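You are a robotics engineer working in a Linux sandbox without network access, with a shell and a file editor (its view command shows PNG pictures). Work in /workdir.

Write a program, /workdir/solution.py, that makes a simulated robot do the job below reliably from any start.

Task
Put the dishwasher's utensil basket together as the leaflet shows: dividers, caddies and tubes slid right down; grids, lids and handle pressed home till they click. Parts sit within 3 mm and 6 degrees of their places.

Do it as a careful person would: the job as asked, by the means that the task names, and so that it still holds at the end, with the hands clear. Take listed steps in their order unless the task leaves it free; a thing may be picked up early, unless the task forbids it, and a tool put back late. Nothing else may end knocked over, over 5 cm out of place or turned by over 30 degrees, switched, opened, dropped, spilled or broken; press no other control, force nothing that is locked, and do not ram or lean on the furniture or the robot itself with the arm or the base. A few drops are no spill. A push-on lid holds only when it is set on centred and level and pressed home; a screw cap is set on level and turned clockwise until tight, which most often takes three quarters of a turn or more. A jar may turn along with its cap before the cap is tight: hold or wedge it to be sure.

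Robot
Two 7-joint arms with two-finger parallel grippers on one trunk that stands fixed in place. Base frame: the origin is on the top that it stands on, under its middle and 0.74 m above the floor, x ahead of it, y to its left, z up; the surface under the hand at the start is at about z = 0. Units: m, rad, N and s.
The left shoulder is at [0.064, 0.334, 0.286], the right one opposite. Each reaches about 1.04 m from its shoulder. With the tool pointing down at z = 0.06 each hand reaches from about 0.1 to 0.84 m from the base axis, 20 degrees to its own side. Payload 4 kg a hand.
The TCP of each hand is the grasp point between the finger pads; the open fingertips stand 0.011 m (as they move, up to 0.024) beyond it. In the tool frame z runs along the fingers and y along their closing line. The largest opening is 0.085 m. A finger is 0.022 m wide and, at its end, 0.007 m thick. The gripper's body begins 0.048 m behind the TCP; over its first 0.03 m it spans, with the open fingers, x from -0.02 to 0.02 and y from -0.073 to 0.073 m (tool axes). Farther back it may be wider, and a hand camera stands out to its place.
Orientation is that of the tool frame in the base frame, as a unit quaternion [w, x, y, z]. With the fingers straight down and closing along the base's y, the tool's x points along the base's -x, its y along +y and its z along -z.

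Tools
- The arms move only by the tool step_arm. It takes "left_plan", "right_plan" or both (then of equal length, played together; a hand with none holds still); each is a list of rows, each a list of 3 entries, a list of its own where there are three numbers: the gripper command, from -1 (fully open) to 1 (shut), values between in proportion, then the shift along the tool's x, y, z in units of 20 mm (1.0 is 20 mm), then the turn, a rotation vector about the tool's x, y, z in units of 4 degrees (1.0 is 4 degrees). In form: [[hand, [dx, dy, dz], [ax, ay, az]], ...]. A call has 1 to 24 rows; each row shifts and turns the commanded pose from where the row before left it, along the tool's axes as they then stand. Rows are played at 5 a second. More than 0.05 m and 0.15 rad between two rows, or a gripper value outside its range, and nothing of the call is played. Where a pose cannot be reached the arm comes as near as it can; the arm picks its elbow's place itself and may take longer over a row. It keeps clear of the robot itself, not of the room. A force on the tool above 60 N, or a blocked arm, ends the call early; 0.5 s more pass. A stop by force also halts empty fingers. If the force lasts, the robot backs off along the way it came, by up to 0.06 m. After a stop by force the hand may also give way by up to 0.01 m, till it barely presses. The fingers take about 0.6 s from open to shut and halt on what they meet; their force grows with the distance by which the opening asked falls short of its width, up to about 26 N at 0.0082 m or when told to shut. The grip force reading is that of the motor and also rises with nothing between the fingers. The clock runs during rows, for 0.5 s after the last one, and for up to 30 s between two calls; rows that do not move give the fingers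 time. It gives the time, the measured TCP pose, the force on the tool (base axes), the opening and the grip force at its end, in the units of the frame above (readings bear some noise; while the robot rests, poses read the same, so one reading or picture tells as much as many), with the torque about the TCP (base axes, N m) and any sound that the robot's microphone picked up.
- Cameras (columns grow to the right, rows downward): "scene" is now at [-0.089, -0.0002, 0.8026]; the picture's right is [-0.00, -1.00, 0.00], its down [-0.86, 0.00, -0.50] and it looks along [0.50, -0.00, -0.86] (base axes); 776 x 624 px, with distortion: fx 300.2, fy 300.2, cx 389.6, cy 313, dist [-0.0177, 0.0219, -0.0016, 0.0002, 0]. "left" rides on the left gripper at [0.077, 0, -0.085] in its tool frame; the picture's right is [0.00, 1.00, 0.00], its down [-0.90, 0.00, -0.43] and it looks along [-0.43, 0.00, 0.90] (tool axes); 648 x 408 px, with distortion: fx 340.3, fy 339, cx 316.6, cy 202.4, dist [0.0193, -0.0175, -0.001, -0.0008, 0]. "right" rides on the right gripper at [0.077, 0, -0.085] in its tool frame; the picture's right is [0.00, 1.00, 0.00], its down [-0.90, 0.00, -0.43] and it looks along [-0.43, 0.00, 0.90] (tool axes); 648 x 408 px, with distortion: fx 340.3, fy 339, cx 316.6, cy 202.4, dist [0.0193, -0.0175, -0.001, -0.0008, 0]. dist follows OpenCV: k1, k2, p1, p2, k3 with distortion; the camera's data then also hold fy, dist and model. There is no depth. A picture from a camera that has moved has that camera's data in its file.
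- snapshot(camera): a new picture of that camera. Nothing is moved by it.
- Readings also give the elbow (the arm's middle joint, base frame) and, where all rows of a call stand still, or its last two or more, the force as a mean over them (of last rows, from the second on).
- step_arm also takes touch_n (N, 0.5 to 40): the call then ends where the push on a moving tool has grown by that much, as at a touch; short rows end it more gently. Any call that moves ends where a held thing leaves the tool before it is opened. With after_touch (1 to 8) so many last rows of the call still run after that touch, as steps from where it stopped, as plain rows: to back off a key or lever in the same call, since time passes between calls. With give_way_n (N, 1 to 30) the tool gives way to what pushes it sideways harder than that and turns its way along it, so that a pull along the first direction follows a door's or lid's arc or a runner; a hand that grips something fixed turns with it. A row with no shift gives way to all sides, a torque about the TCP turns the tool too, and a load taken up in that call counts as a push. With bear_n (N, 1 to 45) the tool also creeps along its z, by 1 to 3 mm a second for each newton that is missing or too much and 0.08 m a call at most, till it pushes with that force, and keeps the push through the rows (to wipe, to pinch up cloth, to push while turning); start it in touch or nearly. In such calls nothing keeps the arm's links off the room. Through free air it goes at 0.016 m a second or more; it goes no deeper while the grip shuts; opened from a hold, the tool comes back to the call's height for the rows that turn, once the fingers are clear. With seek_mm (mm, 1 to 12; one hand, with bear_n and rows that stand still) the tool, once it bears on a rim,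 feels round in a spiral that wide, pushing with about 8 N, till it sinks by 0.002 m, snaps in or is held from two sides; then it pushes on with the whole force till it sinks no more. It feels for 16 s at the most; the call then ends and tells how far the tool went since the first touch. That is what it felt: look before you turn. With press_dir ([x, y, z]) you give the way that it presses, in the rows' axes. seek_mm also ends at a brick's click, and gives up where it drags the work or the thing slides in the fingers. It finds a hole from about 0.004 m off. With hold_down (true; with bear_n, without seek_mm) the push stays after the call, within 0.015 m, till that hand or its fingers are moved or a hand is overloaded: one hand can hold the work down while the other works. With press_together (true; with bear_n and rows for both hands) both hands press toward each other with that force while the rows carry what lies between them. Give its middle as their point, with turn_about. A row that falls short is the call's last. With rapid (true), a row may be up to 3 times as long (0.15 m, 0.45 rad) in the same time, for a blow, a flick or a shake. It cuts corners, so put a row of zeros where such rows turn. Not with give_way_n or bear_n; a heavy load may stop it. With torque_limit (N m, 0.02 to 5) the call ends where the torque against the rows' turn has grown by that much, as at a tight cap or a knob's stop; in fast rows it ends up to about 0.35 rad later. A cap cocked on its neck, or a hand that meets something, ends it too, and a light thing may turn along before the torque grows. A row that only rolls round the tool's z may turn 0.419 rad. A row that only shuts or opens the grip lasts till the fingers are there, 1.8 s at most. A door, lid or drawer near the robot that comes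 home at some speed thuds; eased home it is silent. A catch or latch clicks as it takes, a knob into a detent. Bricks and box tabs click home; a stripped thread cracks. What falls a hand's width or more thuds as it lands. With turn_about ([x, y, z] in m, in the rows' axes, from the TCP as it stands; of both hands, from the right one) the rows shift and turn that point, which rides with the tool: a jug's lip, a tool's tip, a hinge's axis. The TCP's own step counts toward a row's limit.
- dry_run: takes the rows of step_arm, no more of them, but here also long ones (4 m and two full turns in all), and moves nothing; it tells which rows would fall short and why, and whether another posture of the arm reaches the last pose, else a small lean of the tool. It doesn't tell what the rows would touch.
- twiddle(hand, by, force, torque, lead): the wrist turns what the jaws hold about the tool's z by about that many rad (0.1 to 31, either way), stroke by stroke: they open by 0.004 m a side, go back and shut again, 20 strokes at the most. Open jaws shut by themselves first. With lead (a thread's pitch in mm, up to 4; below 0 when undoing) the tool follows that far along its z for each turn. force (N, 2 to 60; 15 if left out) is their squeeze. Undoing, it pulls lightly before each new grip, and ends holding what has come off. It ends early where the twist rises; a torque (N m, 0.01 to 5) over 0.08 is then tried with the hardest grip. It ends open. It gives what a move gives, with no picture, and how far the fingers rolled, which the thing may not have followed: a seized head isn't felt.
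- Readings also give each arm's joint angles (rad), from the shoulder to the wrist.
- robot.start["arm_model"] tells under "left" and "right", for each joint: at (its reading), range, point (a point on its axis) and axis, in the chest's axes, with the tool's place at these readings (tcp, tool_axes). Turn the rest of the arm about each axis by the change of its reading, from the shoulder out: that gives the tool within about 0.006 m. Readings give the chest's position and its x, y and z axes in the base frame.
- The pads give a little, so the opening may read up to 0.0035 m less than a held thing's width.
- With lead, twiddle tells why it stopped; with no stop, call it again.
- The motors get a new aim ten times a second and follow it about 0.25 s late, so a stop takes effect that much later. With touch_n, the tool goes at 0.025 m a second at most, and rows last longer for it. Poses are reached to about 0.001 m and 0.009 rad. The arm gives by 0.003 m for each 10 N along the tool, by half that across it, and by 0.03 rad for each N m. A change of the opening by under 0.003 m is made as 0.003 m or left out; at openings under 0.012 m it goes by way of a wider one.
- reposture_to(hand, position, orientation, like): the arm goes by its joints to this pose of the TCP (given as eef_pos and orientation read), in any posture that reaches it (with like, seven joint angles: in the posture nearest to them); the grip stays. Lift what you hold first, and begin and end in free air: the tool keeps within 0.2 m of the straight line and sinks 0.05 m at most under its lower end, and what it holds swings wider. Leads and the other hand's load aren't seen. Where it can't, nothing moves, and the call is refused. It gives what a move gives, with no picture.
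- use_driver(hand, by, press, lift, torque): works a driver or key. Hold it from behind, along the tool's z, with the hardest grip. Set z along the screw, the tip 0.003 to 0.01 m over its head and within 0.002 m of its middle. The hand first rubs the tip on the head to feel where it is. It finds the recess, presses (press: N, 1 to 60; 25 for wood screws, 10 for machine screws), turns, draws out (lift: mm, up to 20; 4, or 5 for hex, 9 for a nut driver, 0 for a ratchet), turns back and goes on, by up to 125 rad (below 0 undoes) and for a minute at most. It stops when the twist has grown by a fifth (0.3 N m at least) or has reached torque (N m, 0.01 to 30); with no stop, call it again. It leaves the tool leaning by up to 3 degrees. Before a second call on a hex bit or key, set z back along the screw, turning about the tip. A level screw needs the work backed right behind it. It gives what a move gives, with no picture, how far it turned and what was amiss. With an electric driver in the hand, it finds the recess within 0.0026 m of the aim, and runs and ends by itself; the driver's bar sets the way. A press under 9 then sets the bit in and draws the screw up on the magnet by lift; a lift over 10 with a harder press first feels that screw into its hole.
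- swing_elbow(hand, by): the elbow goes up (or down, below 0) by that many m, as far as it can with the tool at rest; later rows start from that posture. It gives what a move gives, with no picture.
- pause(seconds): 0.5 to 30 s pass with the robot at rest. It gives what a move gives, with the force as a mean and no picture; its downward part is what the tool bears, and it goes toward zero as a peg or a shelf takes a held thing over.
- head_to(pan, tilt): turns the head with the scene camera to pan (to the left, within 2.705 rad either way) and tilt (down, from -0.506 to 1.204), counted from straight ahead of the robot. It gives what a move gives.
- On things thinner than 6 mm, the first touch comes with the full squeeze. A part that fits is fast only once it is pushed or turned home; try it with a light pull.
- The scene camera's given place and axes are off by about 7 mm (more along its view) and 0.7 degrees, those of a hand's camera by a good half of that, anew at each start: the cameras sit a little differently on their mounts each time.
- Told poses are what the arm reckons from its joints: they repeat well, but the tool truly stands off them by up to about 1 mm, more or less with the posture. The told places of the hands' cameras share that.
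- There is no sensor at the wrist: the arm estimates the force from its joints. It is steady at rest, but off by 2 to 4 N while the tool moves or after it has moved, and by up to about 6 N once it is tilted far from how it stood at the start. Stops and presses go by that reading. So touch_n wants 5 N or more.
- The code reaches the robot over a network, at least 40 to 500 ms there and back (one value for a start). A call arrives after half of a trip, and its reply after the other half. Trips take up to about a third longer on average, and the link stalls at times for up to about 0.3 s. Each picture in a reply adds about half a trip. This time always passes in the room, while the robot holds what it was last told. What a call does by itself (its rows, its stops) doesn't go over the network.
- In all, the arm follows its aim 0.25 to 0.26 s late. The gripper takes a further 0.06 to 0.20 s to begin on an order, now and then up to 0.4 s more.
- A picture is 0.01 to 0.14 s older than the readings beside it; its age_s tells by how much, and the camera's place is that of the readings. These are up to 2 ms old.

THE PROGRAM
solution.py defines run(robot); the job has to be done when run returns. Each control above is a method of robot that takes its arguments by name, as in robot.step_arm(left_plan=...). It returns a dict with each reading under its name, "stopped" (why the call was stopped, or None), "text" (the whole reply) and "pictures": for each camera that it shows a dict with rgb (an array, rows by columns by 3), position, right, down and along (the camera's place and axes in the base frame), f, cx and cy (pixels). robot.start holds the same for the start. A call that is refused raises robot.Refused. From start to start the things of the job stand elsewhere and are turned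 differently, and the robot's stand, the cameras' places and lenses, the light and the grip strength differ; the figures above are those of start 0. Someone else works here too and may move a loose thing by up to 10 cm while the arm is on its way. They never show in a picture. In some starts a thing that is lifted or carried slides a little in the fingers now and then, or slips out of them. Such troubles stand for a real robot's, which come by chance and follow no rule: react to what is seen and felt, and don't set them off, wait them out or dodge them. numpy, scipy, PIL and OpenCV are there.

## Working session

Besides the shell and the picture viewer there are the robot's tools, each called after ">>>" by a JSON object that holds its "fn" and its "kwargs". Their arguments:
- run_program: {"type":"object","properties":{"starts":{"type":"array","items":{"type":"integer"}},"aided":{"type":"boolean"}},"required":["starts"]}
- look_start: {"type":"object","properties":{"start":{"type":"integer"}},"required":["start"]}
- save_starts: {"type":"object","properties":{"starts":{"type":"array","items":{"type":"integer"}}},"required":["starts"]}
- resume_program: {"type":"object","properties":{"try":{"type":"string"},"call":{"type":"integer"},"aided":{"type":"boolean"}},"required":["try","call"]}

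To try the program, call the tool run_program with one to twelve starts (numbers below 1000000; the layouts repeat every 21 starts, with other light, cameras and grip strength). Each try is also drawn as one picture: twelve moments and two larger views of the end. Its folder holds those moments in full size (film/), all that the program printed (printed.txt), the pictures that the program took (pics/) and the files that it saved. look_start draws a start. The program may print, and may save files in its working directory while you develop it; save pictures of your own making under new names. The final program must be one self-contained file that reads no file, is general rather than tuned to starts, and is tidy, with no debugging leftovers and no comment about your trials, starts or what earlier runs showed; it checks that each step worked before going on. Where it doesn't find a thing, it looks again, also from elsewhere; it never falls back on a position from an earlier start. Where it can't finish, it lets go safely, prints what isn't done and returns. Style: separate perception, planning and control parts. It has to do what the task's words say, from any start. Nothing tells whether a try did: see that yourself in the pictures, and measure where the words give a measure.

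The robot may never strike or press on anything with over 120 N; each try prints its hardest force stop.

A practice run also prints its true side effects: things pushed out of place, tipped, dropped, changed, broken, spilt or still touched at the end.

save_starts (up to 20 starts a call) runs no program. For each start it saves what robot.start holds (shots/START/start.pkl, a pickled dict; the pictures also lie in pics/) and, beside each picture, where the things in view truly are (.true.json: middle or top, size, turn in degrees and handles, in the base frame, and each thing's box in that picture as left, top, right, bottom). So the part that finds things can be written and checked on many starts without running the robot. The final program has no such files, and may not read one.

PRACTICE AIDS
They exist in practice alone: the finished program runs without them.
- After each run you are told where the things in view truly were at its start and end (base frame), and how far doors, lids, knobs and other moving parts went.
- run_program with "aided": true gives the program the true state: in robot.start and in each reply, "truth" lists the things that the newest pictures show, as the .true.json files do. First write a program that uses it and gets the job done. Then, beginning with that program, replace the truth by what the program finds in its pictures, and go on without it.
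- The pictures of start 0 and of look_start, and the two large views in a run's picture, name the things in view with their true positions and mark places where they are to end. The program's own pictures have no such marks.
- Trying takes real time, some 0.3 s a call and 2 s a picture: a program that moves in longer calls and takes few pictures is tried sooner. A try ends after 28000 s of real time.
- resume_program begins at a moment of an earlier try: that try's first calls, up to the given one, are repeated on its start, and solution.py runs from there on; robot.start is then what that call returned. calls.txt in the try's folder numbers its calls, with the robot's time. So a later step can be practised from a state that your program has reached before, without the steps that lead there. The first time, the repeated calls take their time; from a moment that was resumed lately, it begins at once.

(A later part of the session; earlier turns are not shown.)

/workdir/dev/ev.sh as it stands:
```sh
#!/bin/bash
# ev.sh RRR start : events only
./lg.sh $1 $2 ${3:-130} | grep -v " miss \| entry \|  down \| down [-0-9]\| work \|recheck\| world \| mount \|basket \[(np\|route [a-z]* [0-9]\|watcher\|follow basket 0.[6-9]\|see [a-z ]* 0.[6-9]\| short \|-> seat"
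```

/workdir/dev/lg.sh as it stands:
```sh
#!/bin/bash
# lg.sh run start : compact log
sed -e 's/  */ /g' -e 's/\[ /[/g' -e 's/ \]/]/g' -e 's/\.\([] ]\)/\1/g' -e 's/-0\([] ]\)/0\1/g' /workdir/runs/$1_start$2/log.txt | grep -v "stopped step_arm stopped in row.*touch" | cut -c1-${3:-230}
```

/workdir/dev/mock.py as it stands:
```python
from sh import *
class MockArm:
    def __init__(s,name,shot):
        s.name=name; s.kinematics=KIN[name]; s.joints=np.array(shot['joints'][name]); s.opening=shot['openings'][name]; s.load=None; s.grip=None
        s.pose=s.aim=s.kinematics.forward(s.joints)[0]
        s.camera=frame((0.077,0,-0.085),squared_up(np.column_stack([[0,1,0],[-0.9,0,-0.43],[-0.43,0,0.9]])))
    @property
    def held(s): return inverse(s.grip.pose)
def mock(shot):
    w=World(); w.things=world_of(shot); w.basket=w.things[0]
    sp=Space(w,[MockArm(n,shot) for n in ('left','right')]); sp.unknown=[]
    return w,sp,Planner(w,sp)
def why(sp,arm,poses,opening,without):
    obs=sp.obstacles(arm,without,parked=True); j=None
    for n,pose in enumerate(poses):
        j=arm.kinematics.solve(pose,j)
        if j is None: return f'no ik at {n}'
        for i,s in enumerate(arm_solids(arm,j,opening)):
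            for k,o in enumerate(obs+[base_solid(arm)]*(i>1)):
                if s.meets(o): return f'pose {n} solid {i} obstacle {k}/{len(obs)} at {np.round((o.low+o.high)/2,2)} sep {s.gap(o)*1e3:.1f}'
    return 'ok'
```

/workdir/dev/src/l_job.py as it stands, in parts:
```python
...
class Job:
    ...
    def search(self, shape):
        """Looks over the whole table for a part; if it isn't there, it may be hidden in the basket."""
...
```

```bash
cd /workdir/dev; for s in 6 9; do echo == $s; ./ev.sh 030 $s 140 | head -70; done
```

```text
== 6
 138.1 c56 p17 == divider left from [0.415 0.51 0.052] seat lean 0 cost 0.0
 192.7 c65 p18 gripped 0.0027 [-0.1 0.2 -0.7 0.1 -0.1 0.1]
 195.5 c67 p18 route left None
 195.5 c67 p18 INJECT at rim
 195.5 c69 p18 INJECT divider [0.416 0.51 0.183]
 199.5 c70 p18 TROUBLE the divider slipped out of the fingers
 225.2 c83 p22 seated? divider 0.18 truth[49.3, -359.7, 0.0, 6.9] tilt 0
 225.2 c83 p22 seated? divider 0.25 truth[47.7, -255.7, -0.4, 6.0] tilt 0
 225.2 c83 p22 by holes 0.84 [0.532 0.446 0.013] 0 truth[-1.8, 1.8, 2.6, 0.5] tilt 98
 225.2 c83 p22 == divider left from [0.41 0.438 0.053] seat lean 0 cost 0.0
 248.5 c91 p23 gripped 0.0027 [-0.2 -0.9 -0.2 -0.3 0.2 -0.1]
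 295.0 c120 p31 seat 0.76 [0.5 0.1 0.1 0.2 -0.2 -0.1] truth[-1.8, 0.9, 0.0, -0.1] tilt 0
 295.0 c120 p31 drag left [0.532 0.446 0.013] [0.08 0 0] 0.7
 322.8 c129 p32 bearing [-0.2 0.2 1.1] [0.5333 0.4461 0.0373]
 329.4 c131 p32 bearing [-5.9 0.1 9] [0.6134 0.4463 0.0242]
 355.3 c146 p36 seated? divider 0.29 truth[-5.2, 105.7, 0.1, 2.0] tilt 0
 355.3 c146 p36 by holes 0.81 [0.539 0.447 0.012] 0 truth[-1.8, 1.7, 1.7, 0.5] tilt 98
 355.3 c146 p36 drag left [0.539 0.447 0.012] [0.07 0 0] 0.0
 377.9 c154 p37 bearing [-1 -0.2 2.1] [0.5397 0.4465 0.0361]
 383.3 c155 p37 bearing [-0.9 0.5 4] [0.6116 0.4461 0.0239]
 423.6 c170 p41 drag left [0.548 0.446 0.011] [0.07 0 0] 0.8
 455.7 c178 p42 bearing [0.8 -0.7 1.6] [0.5486 0.4466 0.0357]
 461.2 c179 p42 bearing [-2.7 0.3 5.4] [0.6174 0.4467 0.0262]
 489.8 c194 p46 drag left [0.555 0.446 0.011] [0.06 0 0] 0.0
 511.0 c202 p47 bearing [0.4 0.5 1.5] [0.5544 0.4464 0.0346]
 515.6 c203 p47 bearing [-3 0.1 5.8] [0.6136 0.4473 0.027]
 558.4 c218 p51 drag left [0.559 0.447 0.011] [0.05 0 0] 0.8
 594.0 c226 p52 bearing [-0.3 0 1.5] [0.5598 0.4475 0.0345]
 598.0 c227 p52 bearing [-2.8 0.5 6.9] [0.61 0.4478 0.0268]
 626.5 c242 p56 == divider left from [0.591 0.447 0.004] PINCH83 lean 0 cost 3.0
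 654.9 c251 p57 gripped 0.0829 [1.6 3.6 -0.7 0 -0.2 -0.1]
 656.1 c252 p57 -> HANDOVER [0.359 0.028 0.231] 100 -1.4
 664.0 c255 p57 INJECT at rim
 664.0 c257 p57 INJECT divider [0.469 -0.055 0.175]
 667.6 c258 p57 TROUBLE the divider slipped out of the fingers
 700.0 c271 p61 seated? divider 0.23 truth[-5.8, 105.5, -0.3, 0.8] tilt 0
 700.0 c271 p61 by holes 0.89 [0.467 -0.031 0.011] 0 truth[-1.3, 2.4, 1.9, -0.3] tilt 93
 700.0 c271 p61 drag left [0.467 -0.031 0.011] [-0.01 0 0] 0.0
 735.3 c280 p62 bearing [-0.9 1.1 2] [0.4679 -0.0316 0.0363]
 736.7 c281 p62 bearing [2.5 1.1 6.3] [0.4608 -0.0306 0.0362]
 769.7 c296 p66 drag left [0.463 -0.03 0.011] [0.019 0.005 0] 0.0
 806.1 c304 p67 bearing [-0.7 1.5 0.7] [0.4616 -0.0304 0.036]
 808.1 c305 p67 bearing [-4.3 1.8 7.7] [0.4797 -0.0281 0.0354]
 847.4 c320 p71 drag left [0.474 -0.029 0.011] [0.009 0.005 0] 0.0
 880.2 c328 p72 bearing [-1.2 1.1 1.4] [0.4734 -0.0296 0.036]
 881.6 c329 p72 bearing [-4.2 -0.5 6.4] [0.4811 -0.0273 0.0353]
 918.1 c344 p76 drag left [0.481 -0.028 0.011] [0.009 0.005 0] 0.0
 946.5 c352 p77 bearing [-0.6 1 2] [0.479 -0.028 0.0357]
 947.9 c353 p77 bearing [-4.1 -0.9 7] [0.4863 -0.0259 0.0351]
 980.6 c368 p81 drag left [0.483 -0.027 0.01] [0.007 0.007 0] 0.0
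1015.3 c376 p82 bearing [-1.2 1.7 1] [0.4818 -0.0275 0.0357]
1016.7 c377 p82 bearing [-2.2 -0.3 5.9] [0.4886 -0.0232 0.0349]
1054.5 c392 p86 drag left [0.485 -0.026 0.01] [-0.01 0.003 0] 1.0
1086.5 c400 p87 bearing [-2.5 1.6 0.7] [0.477 -0.0331 0.0376]
1087.9 c401 p87 bearing [2.3 0 7.1] [0.4715 -0.0314 0.037]
1122.5 c416 p91 drag left [0.482 -0.026 0.01] [0.009 0.005 0] 1.7
1157.9 c424 p92 bearing [-1.5 1 1.5] [0.4819 -0.0262 0.0354]
1159.3 c425 p92 bearing [-4.9 -0.6 6.2] [0.489 -0.0235 0.0346]
1194.6 c440 p96 drag left [0.489 -0.024 0.011] [-0.01 0 0] 0.0
1230.1 c451 p98 bearing [-1.5 0.9 1.3] [0.4871 -0.025 0.0356]
1231.5 c452 p98 bearing [3.5 1.8 6.7] [0.4812 -0.0251 0.0353]
1265.8 c467 p102 drag left [0.481 -0.025 0.01] [-0.01 0 0] 1.0
1298.2 c475 p103 bearing [-1.1 1.6 2] [0.481 -0.0341 0.0378]
1299.6 c476 p103 bearing [3.2 2.7 6.4] [0.4751 -0.0341 0.0374]
1335.4 c491 p107 GIVEN UP a divider could not be put in
1346.6 c492 p107 cpu 160
== 9
 137.5 c56 p17 slide basket left [-5 -35 0 0 0 0]
 181.0 c64 p18 gripped 0.0069 [0 0.1 -0.2 0.1 -0.1 -0.1]
 187.4 c69 p19 slid 0.73 [-0.3 1.2 0 0 0 -0.4]
 187.4 c69 p19 == divider left from [0.399 0.451 0.053] seat lean 0 cost 0.0
 201.6 c79 p20 gripped 0.0027 [-0.1 -0.1 -0.6 -0.3 0.2 -0.1]
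 260.6 c124 p34 seat 0.79 [0 -0.2 -0.1 -0.2 -0.2 0.1] truth[-0.8, 1.0, -0.0, -0.0] tilt 0
 260.6 c124 p34 == divider left from [0.399 0.526 0.053] seat lean 0 cost 0.0
 280.3 c134 p35 gripped 0.0027 [0.4 -0.3 -0.3 -0.4 0 0.1]
 310.5 c150 p39 route left None
 310.5 c150 p39 INJECT at way
 310.5 c152 p39 INJECT divider [0.424 0.108 0.186]
 314.4 c153 p39 TROUBLE the divider slipped out of the fingers
 351.0 c166 p43 seated? divider 0.48 truth[-0.8, 1.2, 0.1, -0.2] tilt 0
 351.0 c166 p43 by holes 0.49 [0.426 0.109 0.052] 0 truth[-0.8, 1.2, 0.2, -0.2] tilt 0
 416.9 c191 p51 seated? divider 0.5 truth[-0.5, 0.6, -0.2, -0.2] tilt 0
 416.9 c191 p51 by holes 0.5 [0.426 0.109 0.052] 0 truth[-0.5, 0.6, -0.3, -0.2] tilt 0
 416.9 c191 p51 by holes 0.51 [0.426 0.109 0.052] 0 truth[-0.5, 0.6, -0.2, -0.2] tilt 0
 416.9 c191 p51 tip out ('right', array([0.3 , 0.06, 0]), array([-65., -42., 98]))
 462.6 c199 p52 gripped 0.0069 [0.4 -0.1 1.5 -0.1 0 0.2]
 551.1 c245 p64 seated? divider 0.0 truth[2.3, -7.1, -113.7, 3.6] tilt 44
 551.1 c245 p64 seated? divider 0.0 truth[-40.2, 44.3, -33.9, 3.6] tilt 44
 551.1 c245 p64 by holes 0.89 [0.317 -0.032 0.011] 0 truth[-0.5, 2.0, 2.0, -2.7] tilt 81
 551.1 c245 p64 -> LAY False False False
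 551.1 c245 p64 basket back [0 0 0 0 0 0]
 626.5 c268 p69 seated? divider 0.17 truth[10.6, 105.0, -0.3, 0.9] tilt 0
 626.5 c268 p69 seated? divider 0.44 truth[-0.2, 1.4, 0.8, 0.3] tilt 0
 697.0 c294 p77 seated? divider 0.2 truth[9.7, 105.2, -1.4, 0.4] tilt 0
 697.0 c294 p77 seated? divider 0.47 truth[-0.2, 0.9, 0.3, 0.2] tilt 0
 697.0 c294 p77 by holes 0.46 [0.427 0.125 0.052] 0 truth[-0.2, 0.9, 0.3, 0.2] tilt 0
 697.0 c294 p77 by holes 0.47 [0.427 0.125 0.052] 0 truth[-0.2, 0.8, 0.1, 0.2] tilt 0
 697.0 c294 p77 slide basket left [-5 -20 0 0 0 0]
 741.8 c303 p78 gripped 0.0069 [0.3 -0.2 0.7 0 0 0]
 747.6 c308 p79 slid 0.72 [-0.6 0.4 0.1 0 0 -0.5]
 747.6 c308 p79 drag left [0.318 -0.033 0.011] [-0.045 0.078 0] 0.0
 769.5 c317 p80 bearing [-1.2 -0.8 2.4] [0.3182 -0.0322 0.035]
 776.7 c319 p80 bearing [1.5 -3.8 8.8] [0.2754 0.0424 0.0238]
 809.6 c334 p84 seated? divider 0.24 truth[11.2, 104.0, 0.9, -1.4] tilt 0
 809.6 c334 p84 seated? divider 0.77 truth[0.6, 0.2, 0.5, -0.2] tilt 0
 809.6 c334 p84 by holes 0.89 [0.311 -0.023 0.011] 1 truth[-0.2, 1.4, 2.7, -0.1] tilt 82
 842.7 c343 p84 pressed on False
 878.5 c357 p88 seat 0.44 [-0.5 0.5 0.2 0 0 0] truth[-0.1, 0.4, 0.1, -0.1] tilt 0
 878.5 c357 p88 TROUBLE the divider isn't home
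 913.4 c369 p92 tip out ('right', array([0.27, 0.15, 0]), array([-13., -42., 98]))
 946.9 c378 p93 gripped 0.0069 [0.3 0.1 -0.2 0 0.1 -0.1]
1036.4 c424 p105 seated? divider 0.0 truth[43.6, -51.2, -79.9, 0.0] tilt 50
1036.4 c424 p105 seated? divider 0.0 truth[0.6, 0.1, -0.4, 0.0] tilt 50
1036.4 c424 p105 -> LAY False False False
1036.4 c424 p105 basket back [0 0 0 0 0 0]
1103.9 c448 p110 seated? divider 0.15 truth[8.4, 104.5, 1.4, 1.0] tilt 0
1103.9 c448 p110 seated? divider 0.49 truth[-0.7, 0.9, 0.4, 0.3] tilt 0
1103.9 c448 p110 by holes 0.49 [0.421 0.108 0.052] 0 truth[-0.7, 0.9, 0.5, 0.3] tilt 0
1103.9 c448 p110 drag left [0.31 -0.022 0.01] [-0.04 0.069 0] 0.0
1131.8 c456 p111 bearing [-0.3 -1 3.2] [0.311 -0.0225 0.0338]
1138.3 c458 p111 bearing [0.9 -2.7 8.9] [0.2721 0.0457 0.0263]
1174.6 c474 p115 seated? divider 0.26 truth[10.2, 103.7, 0.5, -0.8] tilt 0
1174.6 c474 p115 seated? divider 0.76 truth[-0.3, 0.3, 1.1, 0.4] tilt 0
1206.2 c483 p115 pressed on False
1241.6 c497 p119 seat 0.54 [0.5 -0.3 0.2 0.1 0 0] truth[-0.5, 0.5, 0.1, 0.3] tilt 0
1241.6 c497 p119 == divider left from [0.297 0.002 0.004] PINCH83 lean 0 cost 3.0
1266.4 c506 p120 gripped 0.0828 [3.6 -0.6 -0.7 -0.1 0.1 -0.1]
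1267.6 c507 p120 -> HANDOVER [0.359 0.028 0.231] 100 -1.4
1294.0 c521 p123 gripped 0.0027 [0.3 0.5 -0.2 0.1 -0.2 0]
1337.9 c543 p129 stopped step_arm stopped in row 12 (right hand): the held thing left the tool; the commanded pose is now the measured one [
1337.9 c543 p129 TROUBLE the divider slipped out of the fingers
1369.2 c558 p133 seated? divider 0.52 truth[-0.3, 1.4, 0.2, -0.5] tilt 0
1369.2 c558 p133 by holes 0.46 [0.43 0.21 0.053] 0 truth[-0.4, 1.4, 1.0, -0.2] tilt 0
1437.8 c584 p141 seated? divider 0.66 truth[-0.1, 1.0, -0.7, -0.6] tilt 0
1463.0 c594 p141 pressed on False
1493.5 c608 p145 seat 0.6 [-0.2 0.3 0.5 0.1 -0.1 0] truth[-0.4, 1.7, 0.4, -0.5] tilt 0
1499.1 c609 p145 cpu 223
```

```bash
cd /workdir/dev; for s in 1 4 13 17; do echo == $s; ./ev.sh 030 $s 120 | grep -v "gripped\|  seat \| seat 0"; done
```

```text
== 1
 139.7 c55 p17 == divider left from [0.399 0.401 0.053] seat lean 0 cost 0.0
 215.9 c81 p22 INJECT at rim
 215.9 c83 p22 INJECT divider [0.409 0.113 0.192]
 219.9 c84 p22 TROUBLE the divider slipped out of the fingers
 249.6 c97 p26 seated? divider 0.09 truth[239.6, -136.9, 50.7, 82.0] tilt 90
 249.6 c97 p26 seated? divider 0.12 truth[243.4, -32.2, 51.5, 81.9] tilt 90
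 249.6 c97 p26 by holes 0.86 [0.21 0.145 0.003] 0 truth[-0.4, 0.9, 0.9, -29.5] tilt 90
 249.6 c97 p26 tumbled divider 1.11 0.5 0.32 [0.6 0.072 0.103] 45 truth[390.2, -71.7, 100.9, -18.4] tilt 90
 249.6 c97 p26 tumbled divider 0.51 0.38 0.3 [0.572 0.19 0.105] 149 truth[172.5, -285.4, 52.6, -66.6] tilt 0
 249.6 c97 p26 tumbled divider 0.44 0.67 0.37 [0.567 -0.069 0.051] 33 truth[357.2, -213.0, 48.9, 1.5] tilt 90
 249.6 c97 p26 tumbled divider 0.14 0.11 0.35 [0.595 0.144 0.099] 96 truth[195.4, -330.5, 47.2, -42.8] tilt 0
 342.0 c122 p34 seated? divider 0.17 truth[238.5, -137.2, 50.4, 80.8] tilt 90
 342.0 c122 p34 seated? divider 0.17 truth[243.7, -32.7, 50.0, 82.4] tilt 90
 342.0 c122 p34 by holes 0.86 [0.399 0.476 0.053] 0 truth[-0.9, 1.0, 1.5, 0.2] tilt 0
 342.0 c122 p34 == divider left from [0.399 0.476 0.053] seat lean 0 cost 0.0
 408.7 c155 p41 == divider right from [0.209 0.145 0.002] PINCH83 lean 0 cost 4.5
 442.8 c166 p42 -> HANDOVER [0.349 -0.035 0.239] -121 -1.4
 497.9 c193 p47 INJECT at rim
 497.9 c195 p47 INJECT divider [0.397 0.135 0.161]
 502.4 c196 p47 TROUBLE the divider slipped out of the fingers
 528.7 c209 p51 seated? divider 0.14 truth[4.5, 104.0, -1.5, -0.5] tilt 0
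 528.7 c209 p51 by holes 0.9 [0.312 0.116 0.003] 0 truth[-0.1, 0.8, 0.6, 62.0] tilt 90
 528.7 c209 p51 == divider left from [0.312 0.116 0.003] PINCH83 lean 0 cost 3.0
 553.9 c219 p52 -> HANDOVER [0.363 0.034 0.236] -96 -1.4
 643.2 c265 p63 cpu 178
== 4
 141.8 c56 p17 == divider left from [0.409 0.438 0.053] seat lean 0 cost 0.0
 218.2 c79 p20 INJECT at rim
 218.2 c81 p20 INJECT divider [0.479 0.231 0.16]
 222.7 c82 p20 TROUBLE the divider slipped out of the fingers
 258.1 c95 p24 seated? divider 0.2 truth[-80.2, -158.0, 36.6, 89.0] tilt 90
 258.1 c95 p24 seated? divider 0.22 truth[-82.6, -53.6, 37.7, -89.4] tilt 90
 258.1 c95 p24 by holes 0.87 [0.516 0.247 0.015] 0 truth[1.0, -0.3, 0.6, 0.0] tilt 90
 258.1 c95 p24 == divider left from [0.404 0.513 0.052] seat lean 0 cost 0.0
 330.0 c138 p35 slide basket left [-90 0 0 0 0 0]
 361.5 c152 p37 slid 0.78 [1.9 -1.2 0.1 0 0 -0.6]
 386.9 c165 p41 seated? divider 0.17 truth[-1.5, 104.4, 0.9, 1.4] tilt 0
 386.9 c165 p41 by holes 0.91 [0.504 0.247 0.003] 0 truth[1.7, -0.0, 0.7, -82.7] tilt 90
 386.9 c165 p41 slide basket left [-15 0 0 0 0 0]
 420.7 c178 p43 slid 0.79 [0.9 -0.3 0.1 0 0 -0.4]
 446.0 c191 p47 drag left [0.504 0.247 0.003] [-0.039 -0.145 0] 1.0
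 467.2 c199 p48 bearing [0.5 -0.6 0.3] [0.5046 0.2466 0.0268]
 479.2 c202 p48 bearing [0.5 2.5 7.7] [0.4654 0.1027 0.0268]
 519.4 c217 p52 == divider left from [0.467 0.103 0.002] PINCH83 lean 0 cost 3.0
 547.7 c230 p54 -> HANDOVER [0.363 0.034 0.236] -96 -1.4
 639.2 c276 p65 cpu 99
== 13
 145.1 c56 p17 slide basket left [0 -15 0 0 0 0]
 204.5 c69 p19 slid 0.8 [1.4 -0.2 0.1 0 0 -0.2]
 204.5 c69 p19 == divider left from [0.414 0.434 0.052] seat lean 1 cost 0.0
 277.7 c110 p28 == divider left from [0.414 0.509 0.052] seat lean 0 cost 0.0
 327.3 c133 p31 INJECT at rim
 327.3 c135 p31 INJECT divider [0.42 0.065 0.191]
 331.6 c136 p31 TROUBLE the divider slipped out of the fingers
 361.9 c149 p35 seated? divider 0.22 truth[-8.9, 105.4, -0.4, -0.3] tilt 0
 361.9 c149 p35 by holes 0.74 [0.446 0.066 0.118] 1 truth[0.9, -0.3, 0.9, 0.4] tilt 51
 361.9 c149 p35 == divider right from [0.446 0.066 0.118] PINCH3 lean 4 cost 1.1
 391.6 c160 p36 -> HANDOVER [0.356 -0.018 0.226] 175 -1.8
 422.2 c171 p39 see divider 0.5 [0.1 1.9 0.7 0.6 -0.2 0.1] truth[1.3, 2.9, -2.9, -0.2] tilt 23
 439.1 c175 p40 see divider 0.39 [0.2 1.4 -0.2 1.2 -0.4 0] truth[1.3, 1.8, -3.6, -0.2] tilt 23
 439.1 c175 p40 TROUBLE the divider isn't where it was
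 483.3 c189 p44 -> HANDOVER [0.375 -0.018 0.228] -147 -1.8
 588.8 c235 p55 cpu 87
== 17
 139.3 c56 p17 slide basket left [0 -30 0 0 0 0]
 198.4 c69 p19 slid 0.79 [-1 -0.9 0.1 0 0 -0.2]
 198.4 c69 p19 == divider left from [0.401 0.442 0.052] seat lean 1 cost 0.0
 225.5 c82 p20 INJECT at way
 225.5 c84 p20 INJECT divider [0.565 0.149 0.236]
 229.8 c85 p20 TROUBLE the divider slipped out of the fingers
 261.5 c98 p24 seated? divider 0.07 truth[-82.6, -41.4, 19.3, -78.8] tilt 48
 261.5 c98 p24 seated? divider 0.07 truth[-109.2, 59.6, 19.6, -78.2] tilt 48
 261.5 c98 p24 by holes 0.75 [0.528 0.136 0.034] 1 truth[-2.2, -1.2, 0.9, 0.6] tilt 48
 261.5 c98 p24 == divider left from [0.403 0.517 0.053] seat lean 0 cost 0.0
 328.0 c135 p33 slide basket left [-90 -15 0 0 0 0]
 360.4 c149 p35 slid 0.8 [-0.9 0.4 0.1 0 0 0.1]
 385.1 c162 p39 seated? divider 0.07 truth[-29.8, 99.0, -0.5, 0.9] tilt 0
 385.1 c162 p39 by holes 0.91 [0.484 0.14 0.003] 0 truth[-1.9, -1.0, 0.8, -31.6] tilt 90
 385.1 c162 p39 == divider left from [0.484 0.14 0.003] PINCH83 lean 0 cost 3.8
 417.3 c172 p40 -> HANDOVER [0.359 0.028 0.231] 100 -1.4
 420.0 c173 p40 refused it found no way there; nothing moved
 460.1 c190 p43 refused it found no way there; nothing moved
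 472.4 c195 p43 INJECT at rim
 472.4 c197 p43 INJECT divider [0.404 0.207 0.169]
 476.6 c198 p43 TROUBLE the divider slipped out of the fingers
 509.3 c212 p47 seated? divider 0.13 truth[-29.1, 97.5, 0.2, 0.9] tilt 0
 509.3 c212 p47 by holes 0.93 [0.445 0.237 0.003] 0 truth[-1.9, -0.6, 1.0, -30.2] tilt 90
 509.3 c212 p47 == divider right from [0.445 0.237 0.003] PINCH83 lean 0 cost 5.8
 549.2 c226 p48 -> HANDOVER [0.366 -0.034 0.237] 85 -1.4
 589.8 c243 p51 refused it found no way there; nothing moved
 650.9 c272 p59 cpu 98
```

```bash
cd /workdir/dev; cat y1.py; python3 sh.py 030 6 "[19,20,32,33,58,59,60,61]"; grep -h "seated? divider" ../runs/*/log.txt | python3 -c "
import sys,re,numpy as np
a=[];b=[]
for l in sys.stdin:
    m=re.search(r'divider ([0-9.]+) truth\[(.*?)\] tilt (\d+)',l)
    if not m: continue
    t=np.array(eval(m[2])); (a if np.abs(t[:3]).max()<6 and int(m[3])<3 else b).append(float(m[1]))
print(sorted(a)); print(sorted(b)[-25:],len(b))"; grep -h "  seat 0" ../runs/0[12]*/log.txt | awk '{print $5}' | sort -n | head -20 | tr '\n' ' '
```

```text
from mock import *
from v2 import full_world
np.set_printoptions(precision=2,suppress=True)
def setup(run,st,k):
    sh=loadrun(run,st); s=sh[k]
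    w,sp,pl=mock(s); w2=full_world(s); w.__dict__.update(w2.__dict__)
    return sh,w,sp,pl
def blockers(sp,arm,j,extra=0):
    obs=sp.obstacles(arm); out=[]
    for i,s in enumerate(arm_solids(arm,j)):
        for k,o in enumerate(obs+[base_solid(arm),arm_solids(arm,j)[0]]*(i>1)):
            if s.meets(o,extra): out.append(f'solid {i} obstacle {k}/{len(obs)} at {np.round((o.low+o.high)/2,2)} sep {s.gap(o)*1e3:.1f}')
    return out
if __name__=='__main__':
  for st,k in ((17,275),(18,95),(19,125)):
    sh,w,sp,pl=setup(21,st,k)
    t=time.time(); pick,spot,poses=pl.pouring(); arm=pick.arm; print(st,'basket',w.basket.middle,heading(w.basket.pose)/DEG,arm.name,spot,time.time()-t)
    o=sp.other(arm); o.joints=o.kinematics.solve(park_pose(o))
    goal=sp.raised(arm,w.basket.pose@pick.grip.backed()); j=arm.kinematics.solve(goal)
    print(' goal',goal[:3,3],goal[:3,2],j,j is not None and blockers(sp,arm,j), 'from',arm.joints)
    print(' route',sp.route(arm,goal))
    arm.load,arm.grip,arm.opening=w.basket,pick.grip,0.003
    arm.joints=arm.kinematics.solve(sp.raised(arm,w.basket.pose@pick.grip.pose)); print(' lifted',arm.joints)
    goal=sp.raised(arm,poses[0]@pick.grip.pose); j=arm.kinematics.solve(goal)
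    print(' goal',goal[:3,3],goal[:3,2],j,j is not None and blockers(sp,arm,j)); print(' route',sp.route(arm,goal))
[0.44, 0.47, 0.48, 0.49, 0.5, 0.52, 0.66, 0.76, 0.77]
[0.22, 0.23, 0.24, 0.24, 0.25, 0.25, 0.26, 0.26, 0.26, 0.26, 0.29, 0.29, 0.3, 0.3, 0.32, 0.34, 0.34, 0.35, 0.36, 0.37, 0.37, 0.37, 0.38, 0.4, 0.42] 65
0.28 0.3 0.34 0.37 0.39 0.4 0.43 0.43 0.48 0.49 0.5 0.51 0.51 0.52 0.52 0.52 0.55 0.55 0.55 0.55 
```

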